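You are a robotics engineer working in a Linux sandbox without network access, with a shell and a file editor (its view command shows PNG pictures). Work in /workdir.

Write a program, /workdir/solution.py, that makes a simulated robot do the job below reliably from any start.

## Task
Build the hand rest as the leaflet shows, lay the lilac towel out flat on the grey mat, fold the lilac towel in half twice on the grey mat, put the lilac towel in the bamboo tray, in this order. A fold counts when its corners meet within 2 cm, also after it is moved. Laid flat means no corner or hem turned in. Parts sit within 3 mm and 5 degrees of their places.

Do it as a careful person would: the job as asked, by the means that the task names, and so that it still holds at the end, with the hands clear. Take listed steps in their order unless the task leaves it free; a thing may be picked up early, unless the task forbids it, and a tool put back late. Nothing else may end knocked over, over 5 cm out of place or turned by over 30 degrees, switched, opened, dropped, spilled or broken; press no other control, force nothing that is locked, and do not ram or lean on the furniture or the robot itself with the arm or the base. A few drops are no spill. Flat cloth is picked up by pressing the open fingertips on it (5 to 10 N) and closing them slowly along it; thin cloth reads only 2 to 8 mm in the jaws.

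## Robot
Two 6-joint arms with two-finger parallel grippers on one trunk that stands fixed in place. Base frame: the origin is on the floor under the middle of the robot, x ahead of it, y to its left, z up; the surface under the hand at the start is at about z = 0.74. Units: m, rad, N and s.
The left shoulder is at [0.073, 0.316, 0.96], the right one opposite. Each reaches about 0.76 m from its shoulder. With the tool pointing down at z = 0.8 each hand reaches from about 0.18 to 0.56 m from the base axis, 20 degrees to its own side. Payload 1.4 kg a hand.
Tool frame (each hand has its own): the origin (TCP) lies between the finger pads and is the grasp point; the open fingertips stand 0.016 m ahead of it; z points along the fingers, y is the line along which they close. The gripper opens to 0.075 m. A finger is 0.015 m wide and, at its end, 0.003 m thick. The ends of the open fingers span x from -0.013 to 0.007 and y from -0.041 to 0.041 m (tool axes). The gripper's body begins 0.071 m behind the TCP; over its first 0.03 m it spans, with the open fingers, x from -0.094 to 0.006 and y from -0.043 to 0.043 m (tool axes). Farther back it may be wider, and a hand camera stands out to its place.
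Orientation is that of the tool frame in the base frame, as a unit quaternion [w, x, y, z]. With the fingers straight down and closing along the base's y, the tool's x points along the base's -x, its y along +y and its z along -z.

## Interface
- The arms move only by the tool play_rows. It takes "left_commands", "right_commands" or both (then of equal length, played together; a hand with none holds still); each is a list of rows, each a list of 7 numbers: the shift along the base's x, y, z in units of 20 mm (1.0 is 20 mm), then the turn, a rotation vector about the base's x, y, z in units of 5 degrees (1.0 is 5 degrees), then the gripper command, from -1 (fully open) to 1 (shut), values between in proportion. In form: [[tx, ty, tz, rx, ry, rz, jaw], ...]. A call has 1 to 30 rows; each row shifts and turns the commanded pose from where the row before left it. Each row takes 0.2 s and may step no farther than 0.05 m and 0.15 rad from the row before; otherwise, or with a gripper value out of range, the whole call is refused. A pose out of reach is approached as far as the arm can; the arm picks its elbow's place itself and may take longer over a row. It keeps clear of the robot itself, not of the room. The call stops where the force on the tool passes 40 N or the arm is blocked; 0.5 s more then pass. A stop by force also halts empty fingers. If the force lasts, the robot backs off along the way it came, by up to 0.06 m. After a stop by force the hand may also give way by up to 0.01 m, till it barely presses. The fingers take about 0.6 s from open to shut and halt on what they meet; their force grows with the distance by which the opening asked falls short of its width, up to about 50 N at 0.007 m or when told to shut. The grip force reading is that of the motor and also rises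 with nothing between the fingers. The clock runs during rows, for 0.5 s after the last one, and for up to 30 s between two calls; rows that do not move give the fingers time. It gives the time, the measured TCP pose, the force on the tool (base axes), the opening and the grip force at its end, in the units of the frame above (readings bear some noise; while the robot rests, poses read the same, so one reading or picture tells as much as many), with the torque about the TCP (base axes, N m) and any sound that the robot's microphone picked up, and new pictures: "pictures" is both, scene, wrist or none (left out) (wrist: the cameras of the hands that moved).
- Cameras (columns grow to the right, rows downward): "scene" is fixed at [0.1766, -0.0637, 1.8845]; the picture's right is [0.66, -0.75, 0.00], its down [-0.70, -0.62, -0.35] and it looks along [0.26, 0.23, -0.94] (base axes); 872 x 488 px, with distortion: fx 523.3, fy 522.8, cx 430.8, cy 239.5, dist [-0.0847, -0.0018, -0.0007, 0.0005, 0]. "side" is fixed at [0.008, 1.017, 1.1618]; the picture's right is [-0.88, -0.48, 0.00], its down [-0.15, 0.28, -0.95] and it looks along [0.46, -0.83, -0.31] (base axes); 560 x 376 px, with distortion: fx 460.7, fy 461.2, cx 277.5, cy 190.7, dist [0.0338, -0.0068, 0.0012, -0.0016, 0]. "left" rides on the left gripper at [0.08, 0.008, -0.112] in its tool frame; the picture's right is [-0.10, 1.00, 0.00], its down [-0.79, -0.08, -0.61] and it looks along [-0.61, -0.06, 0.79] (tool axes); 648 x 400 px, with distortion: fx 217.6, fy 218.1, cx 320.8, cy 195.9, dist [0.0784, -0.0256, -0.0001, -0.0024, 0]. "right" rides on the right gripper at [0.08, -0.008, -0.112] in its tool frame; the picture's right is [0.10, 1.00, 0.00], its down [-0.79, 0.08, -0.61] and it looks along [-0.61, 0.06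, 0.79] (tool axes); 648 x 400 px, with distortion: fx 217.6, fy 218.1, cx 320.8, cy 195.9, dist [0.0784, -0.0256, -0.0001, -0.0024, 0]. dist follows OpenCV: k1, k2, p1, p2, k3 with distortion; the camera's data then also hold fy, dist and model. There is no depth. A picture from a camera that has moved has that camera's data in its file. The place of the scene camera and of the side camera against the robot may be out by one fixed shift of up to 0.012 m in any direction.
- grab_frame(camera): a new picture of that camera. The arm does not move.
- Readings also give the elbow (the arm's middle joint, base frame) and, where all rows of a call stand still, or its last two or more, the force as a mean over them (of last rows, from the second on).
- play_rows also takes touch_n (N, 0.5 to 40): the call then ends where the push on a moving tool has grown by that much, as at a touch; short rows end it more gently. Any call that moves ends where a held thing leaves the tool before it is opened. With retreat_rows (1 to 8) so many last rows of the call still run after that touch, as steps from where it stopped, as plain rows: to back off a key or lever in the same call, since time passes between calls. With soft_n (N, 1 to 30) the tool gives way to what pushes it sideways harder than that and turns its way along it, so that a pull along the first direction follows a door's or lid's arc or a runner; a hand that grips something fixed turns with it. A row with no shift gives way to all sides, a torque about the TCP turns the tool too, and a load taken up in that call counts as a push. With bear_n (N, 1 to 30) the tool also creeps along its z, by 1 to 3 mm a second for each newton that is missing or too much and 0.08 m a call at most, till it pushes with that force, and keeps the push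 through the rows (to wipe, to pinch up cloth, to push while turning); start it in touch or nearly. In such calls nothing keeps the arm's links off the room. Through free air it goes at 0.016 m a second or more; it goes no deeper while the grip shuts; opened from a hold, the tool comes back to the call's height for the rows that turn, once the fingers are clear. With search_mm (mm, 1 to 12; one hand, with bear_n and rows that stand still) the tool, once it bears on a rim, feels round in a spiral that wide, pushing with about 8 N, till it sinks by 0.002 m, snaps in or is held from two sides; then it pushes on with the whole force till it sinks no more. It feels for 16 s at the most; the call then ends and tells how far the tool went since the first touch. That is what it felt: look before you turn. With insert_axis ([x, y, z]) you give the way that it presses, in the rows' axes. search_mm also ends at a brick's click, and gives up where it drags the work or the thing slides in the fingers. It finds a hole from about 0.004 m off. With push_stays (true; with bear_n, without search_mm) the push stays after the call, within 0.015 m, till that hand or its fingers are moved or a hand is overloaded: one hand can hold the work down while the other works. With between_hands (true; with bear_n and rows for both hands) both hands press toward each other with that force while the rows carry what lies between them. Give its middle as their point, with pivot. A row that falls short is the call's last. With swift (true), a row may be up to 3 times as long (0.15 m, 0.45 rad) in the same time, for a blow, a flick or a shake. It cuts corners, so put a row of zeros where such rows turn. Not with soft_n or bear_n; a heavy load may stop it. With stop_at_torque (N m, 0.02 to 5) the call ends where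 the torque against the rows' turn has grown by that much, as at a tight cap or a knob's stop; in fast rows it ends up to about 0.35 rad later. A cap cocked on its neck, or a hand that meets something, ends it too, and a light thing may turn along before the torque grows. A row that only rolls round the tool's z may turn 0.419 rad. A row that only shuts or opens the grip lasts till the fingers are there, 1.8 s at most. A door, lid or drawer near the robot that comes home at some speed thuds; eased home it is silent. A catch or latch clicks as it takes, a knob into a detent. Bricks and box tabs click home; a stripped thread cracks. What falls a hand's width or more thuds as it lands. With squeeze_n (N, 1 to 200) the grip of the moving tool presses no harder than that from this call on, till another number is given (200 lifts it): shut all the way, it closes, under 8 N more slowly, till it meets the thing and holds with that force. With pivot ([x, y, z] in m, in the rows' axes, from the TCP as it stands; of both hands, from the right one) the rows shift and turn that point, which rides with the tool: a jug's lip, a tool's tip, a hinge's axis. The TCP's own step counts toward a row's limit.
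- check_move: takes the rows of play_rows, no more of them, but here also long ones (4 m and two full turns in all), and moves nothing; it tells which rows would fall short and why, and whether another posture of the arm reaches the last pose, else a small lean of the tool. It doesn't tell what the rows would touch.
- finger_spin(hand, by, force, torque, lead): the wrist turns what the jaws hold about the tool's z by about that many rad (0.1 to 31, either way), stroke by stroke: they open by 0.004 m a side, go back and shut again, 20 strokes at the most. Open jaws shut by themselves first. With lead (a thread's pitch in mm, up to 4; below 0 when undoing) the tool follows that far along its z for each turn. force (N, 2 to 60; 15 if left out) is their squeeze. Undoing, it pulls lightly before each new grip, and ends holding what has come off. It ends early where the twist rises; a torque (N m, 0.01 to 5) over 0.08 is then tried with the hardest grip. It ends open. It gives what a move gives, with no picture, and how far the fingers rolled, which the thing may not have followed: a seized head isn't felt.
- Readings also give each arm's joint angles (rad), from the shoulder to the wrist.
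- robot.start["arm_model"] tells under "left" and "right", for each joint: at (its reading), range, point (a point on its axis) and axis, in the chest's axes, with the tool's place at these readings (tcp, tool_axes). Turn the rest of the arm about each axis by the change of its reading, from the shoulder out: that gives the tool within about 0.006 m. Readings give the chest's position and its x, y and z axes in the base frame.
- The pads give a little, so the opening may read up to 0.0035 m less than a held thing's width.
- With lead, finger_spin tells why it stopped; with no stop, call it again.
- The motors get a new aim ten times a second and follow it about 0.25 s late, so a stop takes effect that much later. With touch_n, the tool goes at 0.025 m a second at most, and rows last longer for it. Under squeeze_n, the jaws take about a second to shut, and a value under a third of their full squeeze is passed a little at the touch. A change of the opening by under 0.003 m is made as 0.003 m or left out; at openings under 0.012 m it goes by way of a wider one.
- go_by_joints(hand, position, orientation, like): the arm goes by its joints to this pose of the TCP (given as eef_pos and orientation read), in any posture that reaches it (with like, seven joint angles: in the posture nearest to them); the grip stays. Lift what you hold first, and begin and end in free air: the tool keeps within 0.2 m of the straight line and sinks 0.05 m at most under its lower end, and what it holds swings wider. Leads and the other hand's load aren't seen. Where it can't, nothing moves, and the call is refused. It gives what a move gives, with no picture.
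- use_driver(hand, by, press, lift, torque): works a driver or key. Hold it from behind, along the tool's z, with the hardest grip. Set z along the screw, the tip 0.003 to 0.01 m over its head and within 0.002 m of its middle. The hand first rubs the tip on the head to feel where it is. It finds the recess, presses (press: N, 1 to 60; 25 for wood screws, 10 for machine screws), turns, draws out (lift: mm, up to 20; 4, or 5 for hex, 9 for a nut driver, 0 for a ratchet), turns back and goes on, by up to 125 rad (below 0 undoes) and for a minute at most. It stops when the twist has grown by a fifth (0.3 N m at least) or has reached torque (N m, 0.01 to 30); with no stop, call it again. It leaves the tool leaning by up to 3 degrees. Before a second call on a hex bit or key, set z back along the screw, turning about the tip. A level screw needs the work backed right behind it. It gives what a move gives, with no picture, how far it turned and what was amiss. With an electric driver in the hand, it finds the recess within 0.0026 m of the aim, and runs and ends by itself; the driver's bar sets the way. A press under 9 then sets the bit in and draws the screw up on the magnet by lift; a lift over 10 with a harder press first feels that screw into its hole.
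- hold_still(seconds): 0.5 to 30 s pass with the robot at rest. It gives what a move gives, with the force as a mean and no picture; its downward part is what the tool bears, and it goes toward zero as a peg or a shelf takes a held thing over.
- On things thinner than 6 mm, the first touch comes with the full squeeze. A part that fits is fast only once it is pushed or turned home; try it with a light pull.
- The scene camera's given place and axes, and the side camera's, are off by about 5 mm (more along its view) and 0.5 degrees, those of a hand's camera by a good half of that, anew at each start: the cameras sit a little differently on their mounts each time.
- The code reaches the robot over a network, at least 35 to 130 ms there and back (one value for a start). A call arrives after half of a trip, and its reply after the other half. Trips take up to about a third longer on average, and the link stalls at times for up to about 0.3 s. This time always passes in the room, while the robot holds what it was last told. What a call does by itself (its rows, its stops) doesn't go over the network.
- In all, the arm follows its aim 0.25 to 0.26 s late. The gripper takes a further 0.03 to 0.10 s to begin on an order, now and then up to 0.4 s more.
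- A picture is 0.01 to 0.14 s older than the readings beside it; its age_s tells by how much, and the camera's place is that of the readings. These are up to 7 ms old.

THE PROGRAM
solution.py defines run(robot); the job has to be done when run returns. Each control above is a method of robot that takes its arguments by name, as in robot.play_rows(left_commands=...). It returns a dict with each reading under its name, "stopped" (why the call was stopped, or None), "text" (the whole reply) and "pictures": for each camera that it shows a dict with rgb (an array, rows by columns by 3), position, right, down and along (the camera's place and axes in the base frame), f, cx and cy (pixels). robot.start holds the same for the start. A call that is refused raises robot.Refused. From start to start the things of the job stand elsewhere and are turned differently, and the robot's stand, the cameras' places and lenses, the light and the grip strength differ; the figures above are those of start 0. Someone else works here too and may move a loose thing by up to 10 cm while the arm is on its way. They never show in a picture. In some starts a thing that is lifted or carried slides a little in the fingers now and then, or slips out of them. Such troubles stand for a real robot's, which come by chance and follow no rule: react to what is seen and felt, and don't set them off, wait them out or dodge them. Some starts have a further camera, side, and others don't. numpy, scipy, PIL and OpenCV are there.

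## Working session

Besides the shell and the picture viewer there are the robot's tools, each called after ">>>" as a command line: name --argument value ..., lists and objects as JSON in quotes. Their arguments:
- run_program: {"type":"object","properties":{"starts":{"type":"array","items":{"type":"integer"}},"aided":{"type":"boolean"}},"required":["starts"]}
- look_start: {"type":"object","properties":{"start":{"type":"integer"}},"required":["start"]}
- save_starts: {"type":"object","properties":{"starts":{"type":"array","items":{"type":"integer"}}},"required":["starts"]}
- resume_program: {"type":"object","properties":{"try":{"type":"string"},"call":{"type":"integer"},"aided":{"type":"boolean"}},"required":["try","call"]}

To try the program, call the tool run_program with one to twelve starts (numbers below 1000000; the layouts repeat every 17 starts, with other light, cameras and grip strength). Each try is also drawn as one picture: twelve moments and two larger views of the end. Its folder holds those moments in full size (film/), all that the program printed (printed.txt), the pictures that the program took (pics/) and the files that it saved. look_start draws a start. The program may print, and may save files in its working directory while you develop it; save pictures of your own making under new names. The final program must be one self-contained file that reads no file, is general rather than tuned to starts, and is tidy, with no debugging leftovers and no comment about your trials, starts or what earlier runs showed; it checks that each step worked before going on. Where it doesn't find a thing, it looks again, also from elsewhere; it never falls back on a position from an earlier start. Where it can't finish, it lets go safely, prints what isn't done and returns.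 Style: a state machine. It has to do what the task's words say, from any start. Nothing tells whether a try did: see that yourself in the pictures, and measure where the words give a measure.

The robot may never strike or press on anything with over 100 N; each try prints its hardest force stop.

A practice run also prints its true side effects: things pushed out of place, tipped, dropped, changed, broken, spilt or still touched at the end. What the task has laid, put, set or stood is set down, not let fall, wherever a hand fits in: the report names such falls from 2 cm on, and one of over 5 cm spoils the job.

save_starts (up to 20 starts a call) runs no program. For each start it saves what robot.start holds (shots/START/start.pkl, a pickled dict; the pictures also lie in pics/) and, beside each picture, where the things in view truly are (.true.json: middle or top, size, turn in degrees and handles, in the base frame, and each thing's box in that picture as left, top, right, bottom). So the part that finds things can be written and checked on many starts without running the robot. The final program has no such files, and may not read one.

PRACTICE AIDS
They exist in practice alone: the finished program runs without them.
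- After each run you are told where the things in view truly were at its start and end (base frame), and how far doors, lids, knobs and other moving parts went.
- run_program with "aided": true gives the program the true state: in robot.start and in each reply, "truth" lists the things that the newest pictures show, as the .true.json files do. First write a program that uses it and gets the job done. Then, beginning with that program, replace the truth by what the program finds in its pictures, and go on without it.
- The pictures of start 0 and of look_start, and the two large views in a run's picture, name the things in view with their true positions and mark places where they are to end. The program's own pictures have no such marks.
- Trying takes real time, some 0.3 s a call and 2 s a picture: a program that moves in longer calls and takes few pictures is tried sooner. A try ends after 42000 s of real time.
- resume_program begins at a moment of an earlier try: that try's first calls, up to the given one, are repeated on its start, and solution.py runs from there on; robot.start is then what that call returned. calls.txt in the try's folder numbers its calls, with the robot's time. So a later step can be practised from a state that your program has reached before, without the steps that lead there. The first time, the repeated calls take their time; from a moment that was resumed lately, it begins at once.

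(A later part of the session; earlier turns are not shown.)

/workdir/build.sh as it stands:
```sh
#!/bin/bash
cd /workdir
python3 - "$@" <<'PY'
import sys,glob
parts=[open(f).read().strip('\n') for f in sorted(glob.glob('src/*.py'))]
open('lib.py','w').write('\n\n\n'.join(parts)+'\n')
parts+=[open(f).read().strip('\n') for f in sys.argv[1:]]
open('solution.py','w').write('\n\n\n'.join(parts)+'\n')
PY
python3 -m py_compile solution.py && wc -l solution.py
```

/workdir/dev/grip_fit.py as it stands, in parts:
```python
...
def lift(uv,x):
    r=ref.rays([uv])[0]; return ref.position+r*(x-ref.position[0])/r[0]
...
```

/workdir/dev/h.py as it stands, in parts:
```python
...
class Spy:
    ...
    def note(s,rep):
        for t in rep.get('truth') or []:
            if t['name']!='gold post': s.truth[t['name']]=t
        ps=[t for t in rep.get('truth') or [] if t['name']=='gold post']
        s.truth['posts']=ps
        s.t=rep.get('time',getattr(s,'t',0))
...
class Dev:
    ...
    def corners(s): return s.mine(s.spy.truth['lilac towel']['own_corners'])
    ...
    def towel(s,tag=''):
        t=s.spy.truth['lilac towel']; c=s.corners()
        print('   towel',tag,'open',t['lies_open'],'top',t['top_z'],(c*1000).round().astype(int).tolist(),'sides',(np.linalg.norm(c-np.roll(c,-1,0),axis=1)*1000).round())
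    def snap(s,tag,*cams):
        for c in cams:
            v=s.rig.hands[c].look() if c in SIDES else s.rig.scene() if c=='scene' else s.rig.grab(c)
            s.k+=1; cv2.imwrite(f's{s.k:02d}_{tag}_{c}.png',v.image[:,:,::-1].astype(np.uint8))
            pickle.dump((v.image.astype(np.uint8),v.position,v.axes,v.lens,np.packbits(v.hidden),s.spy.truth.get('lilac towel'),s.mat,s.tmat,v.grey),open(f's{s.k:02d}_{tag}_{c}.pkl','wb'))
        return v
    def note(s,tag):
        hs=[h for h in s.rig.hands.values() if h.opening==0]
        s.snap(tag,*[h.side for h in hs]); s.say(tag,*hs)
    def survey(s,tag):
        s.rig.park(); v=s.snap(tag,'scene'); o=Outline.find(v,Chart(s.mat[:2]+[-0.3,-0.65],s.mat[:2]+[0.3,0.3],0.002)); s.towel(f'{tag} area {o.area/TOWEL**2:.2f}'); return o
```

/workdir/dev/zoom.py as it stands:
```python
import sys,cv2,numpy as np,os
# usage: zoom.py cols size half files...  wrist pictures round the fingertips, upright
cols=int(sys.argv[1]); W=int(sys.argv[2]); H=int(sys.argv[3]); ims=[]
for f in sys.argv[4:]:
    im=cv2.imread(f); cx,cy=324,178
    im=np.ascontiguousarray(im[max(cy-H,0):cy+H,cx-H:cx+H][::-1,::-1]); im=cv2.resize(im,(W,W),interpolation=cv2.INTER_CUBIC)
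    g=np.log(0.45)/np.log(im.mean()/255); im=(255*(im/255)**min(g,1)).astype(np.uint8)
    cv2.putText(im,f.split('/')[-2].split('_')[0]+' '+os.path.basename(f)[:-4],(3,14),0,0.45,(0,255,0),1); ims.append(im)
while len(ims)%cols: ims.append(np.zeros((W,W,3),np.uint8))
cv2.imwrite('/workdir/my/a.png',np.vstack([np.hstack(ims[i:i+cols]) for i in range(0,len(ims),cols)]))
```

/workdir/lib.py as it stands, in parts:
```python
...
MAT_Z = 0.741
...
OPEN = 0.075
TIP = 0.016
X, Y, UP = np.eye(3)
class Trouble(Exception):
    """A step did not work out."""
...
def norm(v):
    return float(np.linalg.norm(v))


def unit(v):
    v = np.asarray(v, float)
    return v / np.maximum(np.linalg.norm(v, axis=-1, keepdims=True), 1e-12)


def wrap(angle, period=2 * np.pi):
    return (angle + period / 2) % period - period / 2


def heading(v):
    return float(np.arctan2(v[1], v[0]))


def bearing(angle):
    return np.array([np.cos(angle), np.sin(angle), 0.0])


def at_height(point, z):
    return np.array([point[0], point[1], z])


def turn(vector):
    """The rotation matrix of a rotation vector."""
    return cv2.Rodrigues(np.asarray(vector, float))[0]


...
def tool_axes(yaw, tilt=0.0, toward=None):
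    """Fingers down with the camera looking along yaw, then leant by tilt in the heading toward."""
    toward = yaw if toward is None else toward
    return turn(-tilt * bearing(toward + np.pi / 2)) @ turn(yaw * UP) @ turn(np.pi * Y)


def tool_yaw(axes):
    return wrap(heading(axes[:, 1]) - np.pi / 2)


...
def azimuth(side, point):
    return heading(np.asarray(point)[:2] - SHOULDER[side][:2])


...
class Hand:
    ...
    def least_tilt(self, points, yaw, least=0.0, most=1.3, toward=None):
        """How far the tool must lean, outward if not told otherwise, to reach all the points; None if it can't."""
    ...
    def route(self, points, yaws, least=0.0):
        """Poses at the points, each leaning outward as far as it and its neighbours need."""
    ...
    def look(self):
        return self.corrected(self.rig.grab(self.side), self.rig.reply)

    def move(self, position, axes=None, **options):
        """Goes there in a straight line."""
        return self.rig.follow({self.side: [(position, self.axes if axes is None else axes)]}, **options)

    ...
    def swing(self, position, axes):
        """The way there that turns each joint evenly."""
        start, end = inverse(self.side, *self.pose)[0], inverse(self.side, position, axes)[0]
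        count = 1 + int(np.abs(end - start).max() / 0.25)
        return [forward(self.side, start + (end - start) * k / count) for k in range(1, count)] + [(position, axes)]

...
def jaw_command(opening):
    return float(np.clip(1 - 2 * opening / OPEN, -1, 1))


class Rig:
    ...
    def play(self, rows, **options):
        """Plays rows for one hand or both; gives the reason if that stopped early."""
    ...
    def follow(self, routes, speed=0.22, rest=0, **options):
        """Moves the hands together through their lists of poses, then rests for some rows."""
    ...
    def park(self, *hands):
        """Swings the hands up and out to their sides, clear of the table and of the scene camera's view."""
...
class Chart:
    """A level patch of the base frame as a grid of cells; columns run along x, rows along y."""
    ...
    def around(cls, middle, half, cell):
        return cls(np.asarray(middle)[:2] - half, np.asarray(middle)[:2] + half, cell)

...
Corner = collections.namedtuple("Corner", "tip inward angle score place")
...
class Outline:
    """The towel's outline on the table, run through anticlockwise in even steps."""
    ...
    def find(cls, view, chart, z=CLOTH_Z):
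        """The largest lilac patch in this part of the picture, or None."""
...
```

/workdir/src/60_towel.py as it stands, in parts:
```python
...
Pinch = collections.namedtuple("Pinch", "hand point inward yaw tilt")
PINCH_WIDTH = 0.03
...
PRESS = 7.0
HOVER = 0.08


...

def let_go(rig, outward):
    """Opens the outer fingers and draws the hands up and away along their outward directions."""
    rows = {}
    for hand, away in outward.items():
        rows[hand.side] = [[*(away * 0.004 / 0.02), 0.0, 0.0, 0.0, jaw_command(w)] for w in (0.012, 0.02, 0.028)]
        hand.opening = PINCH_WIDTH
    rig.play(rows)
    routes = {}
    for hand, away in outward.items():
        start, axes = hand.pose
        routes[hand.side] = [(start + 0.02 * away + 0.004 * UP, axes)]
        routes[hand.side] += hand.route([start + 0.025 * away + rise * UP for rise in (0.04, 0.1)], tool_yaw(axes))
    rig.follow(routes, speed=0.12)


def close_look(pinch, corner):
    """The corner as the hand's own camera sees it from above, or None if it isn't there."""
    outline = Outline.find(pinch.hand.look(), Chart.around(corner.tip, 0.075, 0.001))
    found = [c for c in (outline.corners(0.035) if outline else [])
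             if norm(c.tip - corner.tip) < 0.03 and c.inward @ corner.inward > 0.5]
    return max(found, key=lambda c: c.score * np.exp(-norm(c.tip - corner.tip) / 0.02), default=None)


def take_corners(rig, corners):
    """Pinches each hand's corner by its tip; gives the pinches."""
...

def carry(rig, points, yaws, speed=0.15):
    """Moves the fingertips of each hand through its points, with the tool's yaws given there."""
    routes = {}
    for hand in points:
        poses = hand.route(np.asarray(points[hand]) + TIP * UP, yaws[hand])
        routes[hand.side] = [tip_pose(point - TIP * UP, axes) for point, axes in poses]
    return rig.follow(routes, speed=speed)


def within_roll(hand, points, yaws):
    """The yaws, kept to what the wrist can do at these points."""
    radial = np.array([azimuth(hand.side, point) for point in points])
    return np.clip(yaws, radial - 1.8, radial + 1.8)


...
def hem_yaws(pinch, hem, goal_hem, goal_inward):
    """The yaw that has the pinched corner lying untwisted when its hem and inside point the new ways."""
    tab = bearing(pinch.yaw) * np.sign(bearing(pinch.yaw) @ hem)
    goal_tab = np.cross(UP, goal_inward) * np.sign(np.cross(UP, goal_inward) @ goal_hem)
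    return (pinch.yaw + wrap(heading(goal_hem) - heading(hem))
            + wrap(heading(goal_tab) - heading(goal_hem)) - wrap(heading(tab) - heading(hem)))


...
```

>>> run_program --starts '[4,7,3,12,9]' --aided true

```text
start 4: the program crashed; ended at 89 s after 54 calls; force stops 0; side effects: none; picture: runs/009_start4/film.png
truly, at the start (base frame, m): hand rest foot middle [0.438, 0.254, 0.749], turned 3.0 degrees; wrist cushion middle [0.497, 0.426, 0.76], turned 62.0 degrees; gold post middle [0.285, 0.263, 0.772], turned -144.0 degrees; gold post middle [0.32, 0.411, 0.772], turned -6.0 degrees; gold post middle [0.262, 0.48, 0.772], turned 33.0 degrees; lilac towel middle [0.353, -0.375, 0.76], its own corners [[0.427, -0.286, 0.743], [0.387, -0.411, 0.743], [0.424, -0.462, 0.746], [0.212, -0.331, 0.751]], 34% lying open; grey mat top [0.412, 0.0, 0.741], turned -90.0 degrees; tray top [0.577, -0.33, 0.745], turned -90.0 degrees; leaflet middle [0.74, 0.274, 0.873], turned -83.0 degrees
truly, at the end (base frame, m): hand rest foot middle [0.438, 0.254, 0.749], turned 3.0 degrees; wrist cushion middle [0.497, 0.426, 0.76], turned 62.0 degrees; gold post middle [0.285, 0.263, 0.772], turned -144.0 degrees; gold post middle [0.32, 0.411, 0.772], turned -6.0 degrees; gold post middle [0.262, 0.48, 0.772], turned 33.0 degrees; lilac towel middle [0.36, -0.12, 0.748], its own corners [[0.479, -0.197, 0.744], [0.346, -0.323, 0.743], [0.173, -0.082, 0.742], [0.414, 0.084, 0.749]], 82% lying open; grey mat top [0.412, 0.0, 0.741], turned -90.0 degrees; tray top [0.577, -0.33, 0.745], turned -90.0 degrees; bamboo tray middle [0.577, -0.33, 0.752], turned -90.0 degrees
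   towel 0 area 0.32 open 0.34 top 0.794 [[404, -295, 743], [364, -420, 743], [401, -471, 746], [189, -340, 751]] sides [131.  63. 249. 220.]
   !! 47 ["right hand out of reach, approached as far as the arm can: row 1 (row 1: the arm can't take that pose from this posture; short by 0.017 m and 0.0 rad)"]
   towel d area 0.83 open 0.82 top 0.781 [[456, -206, 744], [323, -332, 743], [150, -92, 742], [390, 75, 749]] sides [183. 297. 293. 288.]
pair 0.72 [(array([ 0.15 , -0.091]), np.float64(0.86)), (array([ 0.323, -0.329]), np.float64(0.84))]
   !! 54 ["left hand out of reach, approached as far as the arm can: row 1 (row 1: the arm would meet the robot's body; short by 0.033 m and 0.035 rad)"]
Traceback (most recent call last):
  File "solution.py", line 997, in run
    hang_and_lay(rig,best_pair(d,o),middle)
    ~~~~~~~~~~~~^^^^^^^^^^^^^^^^^^^^^^^^^^^
  File "solution.py", line 890, in hang_and_lay
    pinches = take_corners(rig, corners)
  File "solution.py", line 849, in take_corners
    pinch_up(rig, pinches)
    ~~~~~~~~^^^^^^^^^^^^^^
  File "solution.py", line 794, in pinch_up
    raise Trouble("a hand did not get down to the towel")
<run_path>.Trouble: a hand did not get down to the towel

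start 7: the program ran to its end; ended at 117 s after 67 calls; force stops 0; side effects: none; picture: runs/009_start7/film.png
truly, at the start (base frame, m): hand rest foot middle [0.443, 0.247, 0.749], turned -165.0 degrees; wrist cushion middle [0.509, 0.427, 0.76], turned 13.0 degrees; gold post middle [0.282, 0.334, 0.772], turned 173.0 degrees; gold post middle [0.312, 0.422, 0.772], turned 31.0 degrees; gold post middle [0.301, 0.253, 0.772], turned -93.0 degrees; lilac towel middle [0.416, -0.357, 0.761], its own corners [[0.507, -0.294, 0.743], [0.453, -0.402, 0.743], [0.451, -0.466, 0.748], [0.314, -0.263, 0.75]], 32% lying open; grey mat top [0.462, 0.0, 0.741], turned -90.0 degrees; tray top [0.627, -0.33, 0.745], turned -90.0 degrees
truly, at the end (base frame, m): hand rest foot middle [0.443, 0.247, 0.749], turned -165.0 degrees; wrist cushion middle [0.509, 0.427, 0.76], turned 13.0 degrees; gold post middle [0.282, 0.334, 0.772], turned 173.0 degrees; gold post middle [0.312, 0.422, 0.772], turned 31.0 degrees; gold post middle [0.301, 0.253, 0.772], turned -93.0 degrees; lilac towel middle [0.435, 0.003, 0.745], its own corners [[0.58, -0.144, 0.745], [0.287, -0.143, 0.744], [0.284, 0.143, 0.752], [0.574, 0.152, 0.754]], 99% lying open; grey mat top [0.462, 0.0, 0.741], turned -90.0 degrees; tray top [0.627, -0.33, 0.745], turned -90.0 degrees
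   towel 0 area 0.31 open 0.32 top 0.801 [[514, -295, 743], [459, -403, 743], [457, -467, 748], [321, -263, 750]] sides [121.  64. 245. 196.]
   !! 47 ["right hand out of reach, approached as far as the arm can: row 1 (row 1: the arm can't take that pose from this posture; short by 0.006 m and 0.0 rad)"]
   towel d area 0.84 open 0.83 top 0.77 [[561, -188, 744], [414, -323, 743], [238, -87, 744], [473, 85, 756]] sides [200. 294. 291. 288.]
pair 0.59 [(array([ 0.243, -0.088]), np.float64(0.82)), (array([ 0.413, -0.317]), np.float64(0.74))]
[60 t=103.0 real=142] hang   l p=[ 657  130 1051] w=2.1 f=[-3  1 -1] r p=[ 657 -130 1055] w=3.6 f=[-3 -1 -1]
[63 t=107.5 real=156] laid   l p=[306 132 747] w=2.1 f=[1 0 4] r p=[ 304 -130  745] w=3.4 f=[ 2  0 -1]
   towel d area 1.02 open 0.99 top 0.754 [[588, -146, 745], [295, -143, 744], [293, 143, 752], [583, 150, 754]] sides [293. 286. 290. 296.]

start 3: the program crashed; ended at 131 s after 69 calls; force stops 0; side effects: none; picture: runs/009_start3/film.png
truly, at the start (base frame, m): hand rest foot middle [0.641, 0.435, 0.749], turned 78.0 degrees; wrist cushion middle [0.494, 0.513, 0.76], turned 64.0 degrees; gold post middle [0.383, 0.397, 0.772], turned -6.0 degrees; gold post middle [0.342, 0.414, 0.772], turned 12.0 degrees; gold post middle [0.388, 0.564, 0.772], turned -144.0 degrees; lilac towel middle [0.442, -0.239, 0.759], its own corners [[0.511, -0.144, 0.743], [0.48, -0.274, 0.743], [0.515, -0.323, 0.746], [0.297, -0.2, 0.75]], 35% lying open; grey mat top [0.512, 0.1, 0.741], turned -90.0 degrees; tray top [0.677, -0.23, 0.745], turned -90.0 degrees
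truly, at the end (base frame, m): hand rest foot middle [0.641, 0.435, 0.749], turned 78.0 degrees; wrist cushion middle [0.494, 0.513, 0.76], turned 64.0 degrees; gold post middle [0.383, 0.397, 0.772], turned -6.0 degrees; gold post middle [0.342, 0.414, 0.772], turned 12.0 degrees; gold post middle [0.388, 0.564, 0.772], turned -144.0 degrees; lilac towel middle [0.544, -0.046, 0.757], its own corners [[0.619, -0.121, 0.787], [0.351, -0.044, 0.761], [0.61, -0.126, 0.78], [0.521, 0.046, 0.75]], 36% lying open; grey mat top [0.512, 0.1, 0.741], turned -90.0 degrees; tray top [0.677, -0.23, 0.745], turned -90.0 degrees; bamboo tray middle [0.677, -0.23, 0.752], turned -90.0 degrees
   towel 0 area 0.34 open 0.35 top 0.793 [[512, -133, 743], [481, -263, 743], [516, -312, 746], [298, -189, 750]] sides [134.  60. 250. 221.]
   !! 45 ['right hand out of reach, approached as far as the arm can: row 1 (row 1: the arm is stretched; short by 0.017 m and 0.0 rad)']
   towel d area 0.81 open 0.81 top 0.776 [[570, -118, 743], [418, -244, 743], [251, 0, 725], [511, 123, 752]] sides [197. 296. 289. 248.]
pair 0.76 [(array([0.253, 0.002]), np.float64(0.88)), (array([ 0.417, -0.24 ]), np.float64(0.86))]
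[59 t=109.6 real=145] hang   l p=[ 699  217 1058] w=0.0 f=[-3  1 -1] r p=[ 698  -42 1055] w=2.3 f=[-3 -1 -1]
[62 t=114.2 real=161] laid   l p=[345 220 744] w=0.0 f=[ 1 -1  0] r p=[356 -43 748] w=2.3 f=[ 2 -1  7]
   towel d area 0.37 open 0.36 top 0.789 [[620, -110, 787], [352, -33, 761], [611, -115, 780], [522, 57, 750]] sides [280. 272. 196. 197.]
pair 0.29 [(array([0.522, 0.058]), np.float64(0.53)), (array([ 0.633, -0.12 ]), np.float64(0.63))]
Traceback (most recent call last):
  File "solution.py", line 997, in run
    hang_and_lay(rig,best_pair(d,o),middle)
    ~~~~~~~~~~~~^^^^^^^^^^^^^^^^^^^^^^^^^^^
  File "solution.py", line 890, in hang_and_lay
    pinches = take_corners(rig, corners)
  File "solution.py", line 847, in take_corners
    raise Trouble("a corner of the towel is not where it was")
<run_path>.Trouble: a corner of the towel is not where it was

start 12: the program crashed; ended at 93 s after 54 calls; force stops 0; side effects: none; picture: runs/009_start12/film.png
truly, at the start (base frame, m): hand rest foot middle [0.419, 0.344, 0.749], turned 5.0 degrees; wrist cushion middle [0.409, 0.523, 0.76], turned 23.0 degrees; gold post middle [0.406, 0.256, 0.772], turned -168.0 degrees; gold post middle [0.286, 0.349, 0.772], turned -92.0 degrees; gold post middle [0.505, 0.264, 0.772], turned 27.0 degrees; lilac towel middle [0.383, -0.278, 0.759], its own corners [[0.479, -0.212, 0.745], [0.421, -0.321, 0.743], [0.403, -0.403, 0.743], [0.287, -0.179, 0.75]], 36% lying open; grey mat top [0.462, 0.05, 0.741], turned -90.0 degrees; tray top [0.627, -0.28, 0.745], turned -90.0 degrees; bamboo tray middle [0.627, -0.28, 0.752], turned -90.0 degrees
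truly, at the end (base frame, m): hand rest foot middle [0.419, 0.344, 0.749], turned 5.0 degrees; wrist cushion middle [0.409, 0.523, 0.76], turned 23.0 degrees; gold post middle [0.406, 0.256, 0.772], turned -168.0 degrees; gold post middle [0.286, 0.349, 0.772], turned -92.0 degrees; gold post middle [0.505, 0.264, 0.772], turned 27.0 degrees; lilac towel middle [0.398, -0.063, 0.747], its own corners [[0.528, -0.144, 0.744], [0.361, -0.263, 0.746], [0.213, -0.007, 0.74], [0.467, 0.134, 0.757]], 84% lying open; grey mat top [0.462, 0.05, 0.741], turned -90.0 degrees; tray top [0.627, -0.28, 0.745], turned -90.0 degrees; bamboo tray middle [0.627, -0.28, 0.752], turned -90.0 degrees
   towel 0 area 0.33 open 0.36 top 0.803 [[474, -208, 745], [417, -317, 743], [400, -399, 743], [282, -176, 750]] sides [123.  84. 252. 195.]
   !! 47 ['right hand out of reach, approached as far as the arm can: row 1 (row 1: the arm is stretched; short by 0.013 m and 0.0 rad)']
   towel d area 0.85 open 0.84 top 0.769 [[523, -139, 744], [357, -260, 746], [207, -5, 740], [459, 138, 757]] sides [205. 296. 291. 285.]
pair 0.76 [(array([ 0.211, -0.006]), np.float64(0.92)), (array([ 0.357, -0.257]), np.float64(0.83))]
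   !! 54 ["left hand out of reach, approached as far as the arm can: row 1 (row 1: the arm would meet the robot's body; short by 0.01 m and 0.017 rad)"]
Traceback (most recent call last):
  File "solution.py", line 997, in run
    hang_and_lay(rig,best_pair(d,o),middle)
    ~~~~~~~~~~~~^^^^^^^^^^^^^^^^^^^^^^^^^^^
  File "solution.py", line 890, in hang_and_lay
    pinches = take_corners(rig, corners)
  File "solution.py", line 849, in take_corners
    pinch_up(rig, pinches)
    ~~~~~~~~^^^^^^^^^^^^^^
  File "solution.py", line 794, in pinch_up
    raise Trouble("a hand did not get down to the towel")
<run_path>.Trouble: a hand did not get down to the towel

start 9: the program crashed; ended at 60 s after 39 calls; force stops 0; side effects: none; picture: runs/009_start9/film.png
truly, at the start (base frame, m): hand rest foot middle [0.358, 0.209, 0.75], turned -142.0 degrees; wrist cushion middle [0.518, 0.466, 0.76], turned -54.0 degrees; gold post middle [0.486, 0.254, 0.772], turned 67.0 degrees; gold post middle [0.331, 0.426, 0.772], turned -113.0 degrees; gold post middle [0.549, 0.217, 0.772], turned 18.0 degrees; lilac towel middle [0.331, -0.374, 0.76], its own corners [[0.396, -0.282, 0.743], [0.375, -0.415, 0.742], [0.401, -0.467, 0.744], [0.184, -0.339, 0.748]], 37% lying open; grey mat top [0.412, 0.0, 0.741], turned -90.0 degrees; tray top [0.577, -0.33, 0.745], turned -90.0 degrees
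truly, at the end (base frame, m): hand rest foot middle [0.358, 0.209, 0.75], turned -142.0 degrees; wrist cushion middle [0.518, 0.466, 0.76], turned -54.0 degrees; gold post middle [0.486, 0.254, 0.772], turned 67.0 degrees; gold post middle [0.331, 0.426, 0.772], turned -113.0 degrees; gold post middle [0.549, 0.217, 0.772], turned 18.0 degrees; lilac towel middle [0.331, -0.374, 0.76], its own corners [[0.396, -0.282, 0.743], [0.375, -0.415, 0.742], [0.401, -0.467, 0.744], [0.184, -0.339, 0.748]], 37% lying open; grey mat top [0.412, 0.0, 0.741], turned -90.0 degrees; tray top [0.577, -0.33, 0.745], turned -90.0 degrees; bamboo tray middle [0.577, -0.33, 0.752], turned -90.0 degrees
   towel 0 area 0.34 open 0.37 top 0.794 [[394, -298, 743], [374, -431, 742], [400, -483, 744], [182, -357, 748]] sides [135.  58. 252. 220.]
   !! 39 ["right hand out of reach, approached as far as the arm can: row 10 (row 10: the arm would meet the robot's body; short by 0.023 m and 0.052 rad)"]
Traceback (most recent call last):
  File "solution.py", line 992, in run
    drag_corner(rig,h,c,goal)
    ~~~~~~~~~~~^^^^^^^^^^^^^^
  File "solution.py", line 870, in drag_corner
    pinch, = take_corners(rig, {hand: corner})
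             ~~~~~~~~~~~~^^^^^^^^^^^^^^^^^^^^^
  File "solution.py", line 844, in take_corners
    raise Trouble("the hands cannot both stand over the towel's corners")
<run_path>.Trouble: the hands cannot both stand over the towel's corners
```

```bash
cd /workdir
cat >> src/60_towel.py <<'E'


def fold_over(rig, corners, targets, rise=0.11):
    """Carries each hand's corner in an arch onto its target corner."""
    pinches = take_corners(rig, corners)
    rig.note("pinched")
    steps = np.linspace(0, 1, 12)
    points, yaws, outward = {}, {}, {}
    for pinch in pinches:
        hand, target = pinch.hand, targets[pinch.hand]
        start, end = hand.fingertips, at_height(target.tip + 0.014 * target.inward, MAT_Z + 0.012)
        points[hand] = (start + (0.5 - 0.5 * np.cos(np.pi * steps[:, None])) * (end - start)
                        + rise * np.sin(np.pi * steps[:, None]) * UP)[1:]
        hem = np.cross(UP, unit(end - start))
        hem *= np.sign(hem @ pinch.inward)
        yaws[hand] = within_roll(hand, points[hand], np.linspace(pinch.yaw, hem_yaws(pinch, hem, hem, target.inward), 11))
        outward[hand] = -target.inward
    carry(rig, points, yaws, speed=0.12)
    rig.note("folded")
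    let_go(rig, outward)
E
python3 - <<'E'
s=open('/workdir/src/60_towel.py').read()
s=s.replace('''        start, axes = hand.pose
        routes[hand.side] = [(start + 0.02 * away + 0.004 * UP, axes)]
        routes[hand.side] += hand.route([start + 0.025 * away + rise * UP for rise in (0.04, 0.1)], tool_yaw(axes))
    rig.follow(routes, speed=0.12)
''','''        points[hand] = hand.fingertips + [0.018 * away + rise * UP for rise in (0.004, 0.04, 0.09)]
    carry(rig, points, {hand: tool_yaw(hand.axes) for hand in outward}, speed=0.12)
''').replace("    rig.play(rows)\n    routes = {}\n","    rig.play(rows)\n    points = {}\n")
open('/workdir/src/60_towel.py','w').write(s)
E
cat > dev/e5.py <<'E'
def four(o):
    cs=sorted(o.corners(),key=lambda c:-c.score)[:4]
    return {k:max(cs,key=lambda c:(c.tip-o.middle)@v) for k,v in dict(fl=X+Y,fr=X-Y,nl=Y-X,nr=-X-Y).items()}
def gaps(d):
    c=d.corners(); print('   gaps',[[int(1000*norm(a-b)) for b in c[i+1:]] for i,a in enumerate(c[:3])])
def run(robot):
    d=Dev(robot,park=False); rig=d.rig
    c=four(d.survey('flat')); print({k:(v.tip[:2],round(v.score,2)) for k,v in c.items()})
    fold_over(rig,{rig.left:c['fl'],rig.right:c['fr']},{rig.left:c['nl'],rig.right:c['nr']})
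    o=d.survey('f1'); gaps(d)
    h=rig.left; p=o.middle+[0.02,0.05,0.12]; rig.follow({'left':h.swing(*h.route([p],0)[0])}); d.snap('top','left','side'); rig.park()
    print(robot.check_move(left_commands=[[0,-20,-6,0,0,0,0]])['text']); print(robot.check_move(left_commands=[[0,-1,0,0,0,0,0]]))
E
./build.sh dev/h.py dev/e5.py
```

```text
1006 solution.py
```

>>> resume_program --try "009_start7" --call 67 --aided true

```text
start 7: the program ran to its end; ended at 152 s after 25 calls; force stops 0; side effects: none; picture: runs/010_start7/film.png
truly, at the start (base frame, m): hand rest foot middle [0.443, 0.247, 0.749], turned -165.0 degrees; wrist cushion middle [0.509, 0.427, 0.76], turned 13.0 degrees; gold post middle [0.282, 0.334, 0.772], turned 173.0 degrees; gold post middle [0.312, 0.422, 0.772], turned 31.0 degrees; gold post middle [0.301, 0.253, 0.772], turned -93.0 degrees; lilac towel middle [0.416, -0.357, 0.761], its own corners [[0.507, -0.294, 0.743], [0.453, -0.402, 0.743], [0.451, -0.466, 0.748], [0.314, -0.263, 0.75]], 32% lying open; grey mat top [0.462, 0.0, 0.741], turned -90.0 degrees; tray top [0.627, -0.33, 0.745], turned -90.0 degrees
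truly, at the end (base frame, m): hand rest foot middle [0.443, 0.247, 0.749], turned -165.0 degrees; wrist cushion middle [0.509, 0.427, 0.76], turned 13.0 degrees; gold post middle [0.282, 0.334, 0.772], turned 173.0 degrees; gold post middle [0.312, 0.422, 0.772], turned 31.0 degrees; gold post middle [0.301, 0.253, 0.772], turned -93.0 degrees; lilac towel middle [0.435, 0.003, 0.745], its own corners [[0.58, -0.142, 0.745], [0.287, -0.143, 0.744], [0.284, 0.143, 0.752], [0.576, 0.153, 0.754]], 99% lying open; grey mat top [0.462, 0.0, 0.741], turned -90.0 degrees; tray top [0.627, -0.33, 0.745], turned -90.0 degrees
   towel flat area 1.02 open 0.99 top 0.754 [[588, -146, 745], [295, -143, 744], [293, 143, 752], [583, 150, 754]] sides [293. 286. 290. 296.]
{'fl': (array([0.585, 0.152]), np.float64(0.59)), 'fr': (array([ 0.587, -0.147]), np.float64(0.74)), 'nl': (array([0.292, 0.144]), np.float64(0.66)), 'nr': (array([ 0.292, -0.145]), np.float64(0.59))}
[12 t=130.6 real=21] pinched   l p=[577 139 745] w=2.7 f=[1 0 8] r p=[ 579 -136  744] w=0.0 f=[ 2 -1  9]
[15 t=132.8 real=28] folded stopped in row 4 (right hand): the held thing left the tool; the commanded   l p=[560 137 787] w=2.5 f=[1 0 0] r p=[ 563 -134  786] w=0.0 f=[0 0 0]
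   towel f1 area 1.03 open 0.99 top 0.754 [[588, -144, 745], [295, -143, 744], [293, 143, 752], [585, 151, 754]] sides [293. 286. 292. 295.]
   gaps [[293, 410, 295], [286, 413], [292]]
left hand would fall short: row 1 (row 1: the arm would meet the robot's body; short by 0.238 m and 0.0 rad; no clear posture reaches the last pose from here)
{'stopped': None, 'text': 'every row is in reach', 'every row is in reach': '', 'truth': [{'name': 'hand rest foot', 'centre': [0.443, 0.247, 0.749], 'size': [0.19, 0.07, 0.018], 'yaw': -165.0, 'tilt': 0, 'foot_top_z': [0.74, 0.758]}, {'name': 'wrist cushion', 'centre': [0.509, 0.427, 0.76], 'size': [0.204, 0.056, 0.04], 'yaw': 13.0, 'tilt': 0, 'foot_top_z': [0.74, 0.779]}, {'name': 'gold post', 'centre': [0.282, 0.334, 0.772], 'size': [0.022, 0.022, 0.065], 'yaw': 173.0, 'tilt': 0, 'foot_top_z': [0.74, 0.805]}, {'name': 'gold post', 'centre': [0.312, 0.422, 0.772], 'size': [0.022, 0.022, 0.065], 'yaw': 31.0, 'tilt': 0, 'foot_top_z': [0.74, 0.805]}, {'name': 'gold post', 'centre': [0.301, 0.253, 0.772], 'size': [0.022, 0.022, 0.065], 'yaw': -93.0, 'tilt': 0, 'foot_top_z': [0.74, 0.805]}, {'name': 'lilac towel', 'centre': [0.435, 0.003, 0.745], 'corners': [[0.576, 0.153, 0.754], [0.284, 0.143, 0.752], [0.287, -0.143, 0.744], [0.58, -0.142, 0.745]], 'top_z': 0.754, 'own_corners': [[0.58, -0.142, 0.745], [0.287, -0.143, 0.744], [0.284, 0.143, 0.752], [0.576, 0.153, 0.754]], 'lies_open': 0.99}, {'name': 'grey mat', 'top': [0.462, 0.0, 0.741], 'size': [0.38, 0.4], 'yaw': -90.0}, {'name': 'tray', 'top': [0.627, -0.33, 0.745], 'size': [0.2, 0.2], 'yaw': -90.0}], 'pictures': {}}
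```

```bash
cd /workdir && ls runs/010_start7/pics | head -20; python3 dev/zoom.py 6 300 70 runs/010_start7/s0[2-5]*.png runs/009_start7/s0[3-6]*{left,right}.png runs/009_start3/s0[3-6]*{left,right}.png; awk '/^--- /{p=0} /^--- (8|9|10|11|12) /{p=1} p' runs/010_start7/texts.txt | grep -E '^---|time|right_eef|right_force|right_width|stopped' | cut -c1-150
```

```text
085_scene.json
085_scene.png
087_scene.json
087_scene.png
089_left.json
089_left.png
090_right.json
090_right.png
097_left.json
097_left.png
098_right.json
098_right.png
101_left.json
101_left.png
102_right.json
102_right.png
107_scene.json
107_scene.png
109_left.json
109_left.png
--- 8 play_rows {'right_commands': 1, 'touch_n': 4}
time: 127.8
right_eef_pos: [0.5741, -0.1409, 0.7646]
right_force: [0.1, -1.2, 1.5]
right_width: 0.0283
stopped in row 1 (right hand): the force on the tool changed by as much as was asked; the commanded pose now lies on the row's line, as far along as t
--- 9 play_rows {'left_commands': 2, 'right_commands': 2, 'bear_n': 7.0}
time: 128.8
right_eef_pos: [0.5737, -0.14, 0.7633]
right_force: [-3.7, -1.0, 4.9]
right_width: 0.0283
--- 10 play_rows {'left_commands': 6, 'right_commands': 6, 'bear_n': 7.0}
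time: 130.6
right_eef_pos: [0.5681, -0.1323, 0.7629]
right_force: [1.5, -0.7, 9.2]
right_width: 0.0
--- 11 grab_frame {'camera': 'left'}
--- 12 grab_frame {'camera': 'right'}
```

View /workdir/my/a.png

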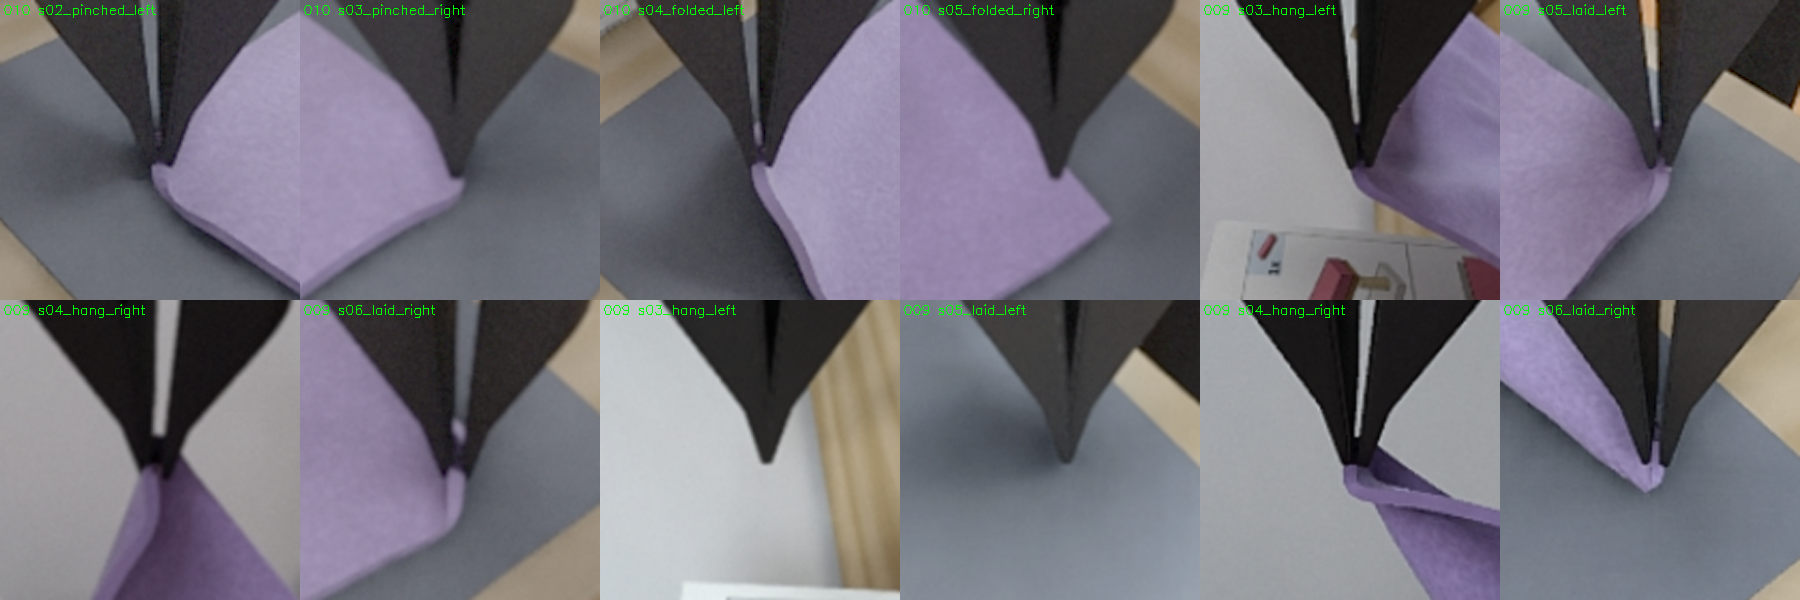

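```bash
cd /workdir && python3 - <<'E'
s=open('/workdir/src/60_towel.py').read()
a=s.index('Pinch = '); b=s.index('def let_go(')
s=s[:a]+'''Pinch = collections.namedtuple("Pinch", "hand point inward width yaw tilt")

PINCH_DEPTHS = (0.024, 0.030, 0.036)
PRESS = 7.0
HOVER = 0.08


def tip_pose(point, axes):
    """The tool pose that has the fingertips at the point."""
    return point - TIP * axes[:, 2], axes


def holds_cloth(hand):
    return hand.opening == 0.0 and hand.width > 0.001


def plan_pinch(hand, corner, depth=PINCH_DEPTHS[0], others=(), near_yaw=None):
    """The best way to stand one finger so deep inside the corner and the other just outside; None if none."""
    point, width = at_height(corner.tip + depth * corner.inward, MAT_Z), depth + 0.008
    radial, best = azimuth(hand.side, point), (np.inf, None)
    for yaw in radial + np.arange(-1.9, 1.91, 0.05):
        askew = wrap(yaw - heading(corner.inward) - np.pi / 2, np.pi)
        if abs(askew) > 0.6 or (near_yaw is not None and abs(wrap(yaw - near_yaw)) > 0.9):
            continue
        inward = turn(askew * UP) @ corner.inward
        middle = point - inward * width / 2
        tilt = hand.least_tilt([middle + TIP * UP, middle + 0.065 * UP], yaw, most=0.65, toward=yaw)
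        if tilt is not None:
            camera = middle - 0.11 * bearing(yaw)
            cost = tilt + 1.5 * abs(askew) + 0.05 * abs(yaw - radial)
            cost += sum(5 * max(0.0, 0.22 - norm((camera - other)[:2])) for other in others)
            best = min(best, (cost, Pinch(hand, point, inward, width, yaw, tilt)), key=lambda b: b[0])
    return best[1]


def pinch_up(rig, pinches):
    """Presses the open fingertips on the cloth and closes the outer one slowly onto the inner one."""
    def pose(pinch, height):
        axes = turn(0.06 * np.cross(pinch.inward, UP)) @ tool_axes(pinch.yaw, pinch.tilt)
        return tip_pose(pinch.point - pinch.inward * pinch.width / 2 + height * UP, axes)

    for pinch in pinches:
        pinch.hand.opening = pinch.width
    if rig.follow({p.hand.side: [pose(p, 0.045), pose(p, 0.018)] for p in pinches}):
        raise Trouble("a hand did not get down to the towel")
    for pinch in pinches:
        pinch.hand.move(*pose(pinch, -0.012), touch_n=4)
    rig.play({p.hand.side: [[0.0] * 6 + [jaw_command(p.width)]] * 2 for p in pinches}, bear_n=PRESS)
    for count in (10, 4, 2):
        rows = {}
        for pinch in pinches:
            step = pinch.inward * max(0.0, pinch.hand.width - 0.004) / 2 / 0.02 / count
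            openings = np.linspace(pinch.hand.width, 0.0, count + 1)[1:]
            rows[pinch.hand.side] = [[*step, 0.0, 0.0, 0.0, jaw_command(w)] for w in openings]
            pinch.hand.opening = 0.0
        if not rig.play(rows, bear_n=PRESS):
            break


'''+s[b:]
s=s.replace("hand.opening = PINCH_WIDTH\n    rig.play","hand.opening = 0.028\n    rig.play")
a=s.index('def close_look('); b=s.index('def carry(')
s=s[:a]+'''def close_look(hand, corner):
    """The corner as the hand's own camera sees it from above, or None if it isn't there."""
    outline = Outline.find(hand.look(), Chart.around(corner.tip, 0.075, 0.001))
    found = [c for c in (outline.corners(0.035) if outline else [])
             if norm(c.tip - corner.tip) < 0.03 and c.inward @ corner.inward > 0.5]
    return max(found, key=lambda c: c.score * np.exp(-norm(c.tip - corner.tip) / 0.02), default=None)


def take_corners(rig, corners):
    """Pinches each hand's corner by its tip, a little deeper each time that it misses; gives the pinches."""
    corners, pinches = dict(corners), {}

    def plan(hand, depth):
        others = [corner.tip for other, corner in corners.items() if other is not hand]
        pinches[hand] = plan_pinch(hand, corners[hand], depth, others, pinches[hand].yaw if hand in pinches else None)
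        if pinches[hand] is None:
            raise Trouble("a corner of the towel is out of reach")
        hand.opening = pinches[hand].width
        return pinches[hand]

    for depth in PINCH_DEPTHS:
        free = [hand for hand in corners if not holds_cloth(hand)]
        routes = {}
        for pinch in [plan(hand, depth) for hand in free]:
            routes[pinch.hand.side] = pinch.hand.swing(*pinch.hand.route([pinch.point + 0.1 * UP], pinch.yaw)[0])
        if rig.follow(routes):
            raise Trouble("the hands cannot stand over the towel's corners")
        for hand in free:
            corners[hand] = close_look(hand, corners[hand])
            if corners[hand] is None:
                raise Trouble("a corner of the towel is not where it was")
        pinch_up(rig, [plan(hand, depth) for hand in free])
        rig.follow({hand.side: [(hand.position + 0.015 * UP, hand.axes)] for hand in free}, speed=0.05)
        rig.note("pinched")
        if all(holds_cloth(hand) for hand in corners):
            return [pinches[hand] for hand in corners]
    raise Trouble("a corner of the towel would not be pinched")


'''+s[b:]
s=s.replace('''    rig.note("pinched")
    steps''','''    steps''').replace("HOVER = 0.08\n","")
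open('/workdir/src/60_towel.py','w').write(s)
s=open('dev/e5.py').read()
s=s[:s.index("    print(robot.check_move")]
open('dev/e5.py','w').write(s)
E
./build.sh dev/h.py dev/e5.py
```

```text
1013 solution.py
```

>>> resume_program --try "009_start7" --call 67 --aided true

```text
start 7: the program ran to its end; ended at 158 s after 24 calls; force stops 0; side effects: none; picture: runs/011_start7/film.png
truly, at the start (base frame, m): hand rest foot middle [0.443, 0.247, 0.749], turned -165.0 degrees; wrist cushion middle [0.509, 0.427, 0.76], turned 13.0 degrees; gold post middle [0.282, 0.334, 0.772], turned 173.0 degrees; gold post middle [0.312, 0.422, 0.772], turned 31.0 degrees; gold post middle [0.301, 0.253, 0.772], turned -93.0 degrees; lilac towel middle [0.416, -0.357, 0.761], its own corners [[0.507, -0.294, 0.743], [0.453, -0.402, 0.743], [0.451, -0.466, 0.748], [0.314, -0.263, 0.75]], 32% lying open; grey mat top [0.462, 0.0, 0.741], turned -90.0 degrees; tray top [0.627, -0.33, 0.745], turned -90.0 degrees
truly, at the end (base frame, m): hand rest foot middle [0.443, 0.247, 0.749], turned -165.0 degrees; wrist cushion middle [0.509, 0.427, 0.76], turned 13.0 degrees; gold post middle [0.282, 0.334, 0.772], turned 173.0 degrees; gold post middle [0.312, 0.422, 0.772], turned 31.0 degrees; gold post middle [0.301, 0.253, 0.772], turned -93.0 degrees; lilac towel middle [0.346, 0.002, 0.748], its own corners [[0.272, -0.147, 0.747], [0.286, -0.144, 0.744], [0.283, 0.144, 0.746], [0.266, 0.143, 0.756]], 52% lying open; grey mat top [0.462, 0.0, 0.741], turned -90.0 degrees; tray top [0.627, -0.33, 0.745], turned -90.0 degrees
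   towel flat area 1.02 open 0.99 top 0.754 [[588, -146, 745], [295, -143, 744], [293, 143, 752], [583, 150, 754]] sides [293. 286. 290. 296.]
{'fl': (array([0.586, 0.151]), np.float64(0.59)), 'fr': (array([ 0.587, -0.146]), np.float64(0.69)), 'nl': (array([0.293, 0.144]), np.float64(0.57)), 'nr': (array([ 0.292, -0.145]), np.float64(0.56))}
[13 t=133.2 real=29] pinched   l p=[575 137 751] w=2.3 f=[ 0  1 -1] r p=[ 576 -129  751] w=2.1 f=[ 3  1 -1]
[16 t=138.5 real=53] folded   l p=[303 134 757] w=2.3 f=[-1  0  0] r p=[ 303 -133  757] w=2.1 f=[0 1 1]
   towel f1 area 0.54 open 0.52 top 0.768 [[280, -147, 747], [294, -144, 744], [292, 144, 746], [275, 143, 756]] sides [ 15. 288.  20. 290.]
   gaps [[14, 291, 290], [288, 287], [19]]
```

```bash
cd /workdir && python3 dev/crop.py 4 400 runs/011_start7/s*.png
```

```text
Traceback (most recent call last):
  File "/workdir/dev/crop.py", line 10, in <module>
    img,pos,ax,lens,hid,tw,mat,tmat=pickle.load(open(f+'.pkl','rb'))
    ^^^^^^^^^^^^^^^^^^^^^^^^^^^^^^^
ValueError: too many values to unpack (expected 8)
```

View /workdir/my/a.png

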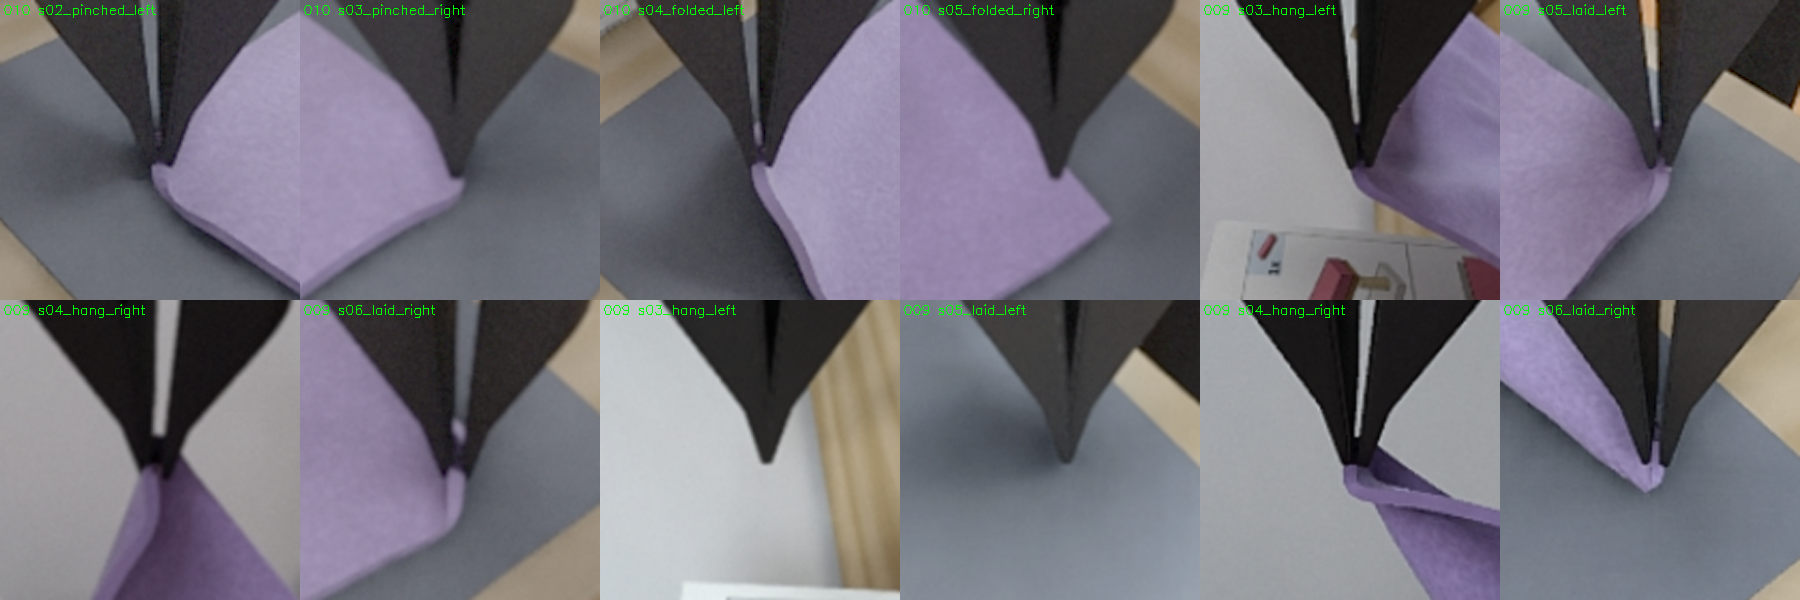

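```bash
cd /workdir && sed -i "s/mat,tmat=pickle.load(open(f+'.pkl','rb'))/mat,tmat=pickle.load(open(f+'.pkl','rb'))[:8]/" dev/crop.py && python3 dev/crop.py 5 340 runs/011_start7/s0[4-8]*.png
```

```text
(no output)
```

View /workdir/my/a.png

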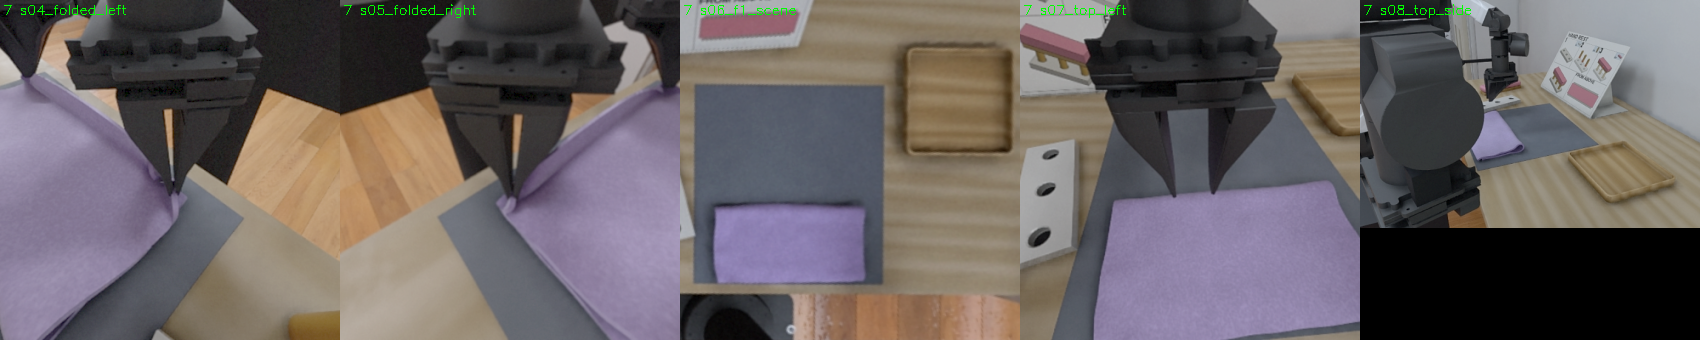

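```bash
cd /workdir && python3 - <<'E'
s=open('/workdir/src/60_towel.py').read()
s=s.replace('''def fold_over(rig, corners, targets, rise=0.11):
    """Carries each hand's corner in an arch onto its target corner."""
    pinches = take_corners(rig, corners)
''','''def fold_over(rig, pinches, targets, rise=0.11, short=0.014):
    """Carries each pinched corner in an arch onto its target."""
''')
s=s.replace('''        points[hand] = (start + (0.5''','''        end -= short * unit(at_height(end - start, 0.0))
        points[hand] = (start + (0.5''')
s=s.replace("        hem *= np.sign(hem @ pinch.inward)\n","        hem *= np.sign(hem @ pinch.inward + 1e-9)\n")
open('/workdir/src/60_towel.py','w').write(s)
s=open('dev/e5.py').read()
open('dev/t.py','w').write(s[:s.index('def run')]+'''def top(d,o,tag):
    rig=d.rig; h=rig.right; p=o.middle+[0.03,0.0,0.13]; h.opening=OPEN; rig.follow({'right':h.swing(*h.route([p],azimuth('right',p))[0])}); d.snap(tag,'right'); rig.park()
def fold1(d):
    rig=d.rig; c=four(d.survey('flat'))
    fold_over(rig,take_corners(rig,{rig.left:c['fl'],rig.right:c['fr']}),{rig.left:c['nl'],rig.right:c['nr']})
    o=d.survey('f1'); gaps(d); print('CALL',d.spy.n); return o
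def fold2_one(d,o,frac=0.5,rise=0.09):
    rig=d.rig; c=four(o); h=rig.left
    a=c['nl'].tip+frac*(c['fl'].tip-c['nl'].tip); b=c['nr'].tip+frac*(c['fr'].tip-c['nr'].tip); u=unit(b-a)
    p=plan_pinch(h,Corner(a,u,0,0,0),0.03); h.opening=p.width
    rig.follow({'left':h.swing(*h.route([p.point+0.1*UP],p.yaw)[0])}); pinch_up(rig,[p]); rig.note('pinch2')
    start=h.fingertips; end=at_height(b-0.025*u,MAT_Z+0.025); st=np.linspace(0,1,12)[:,None]
    pts=(start+(0.5-0.5*np.cos(np.pi*st))*(end-start)+rise*np.sin(np.pi*st)*UP)[1:]
    carry(rig,{h:pts[:6]},{h:p.yaw},0.12); d.snap('mid','left','side'); carry(rig,{h:pts[6:]},{h:p.yaw},0.12); rig.note('f2'); let_go(rig,{h:u})
    o=d.survey('f2'); gaps(d); print('CALL',d.spy.n); top(d,o,'f2')
''')
open('dev/e5.py','w').write('''def run(robot):
    d=Dev(robot,park=False); o=fold1(d); fold2_one(d,o)
''')
E
./build.sh dev/h.py dev/t.py dev/e5.py
```

```text
1026 solution.py
```

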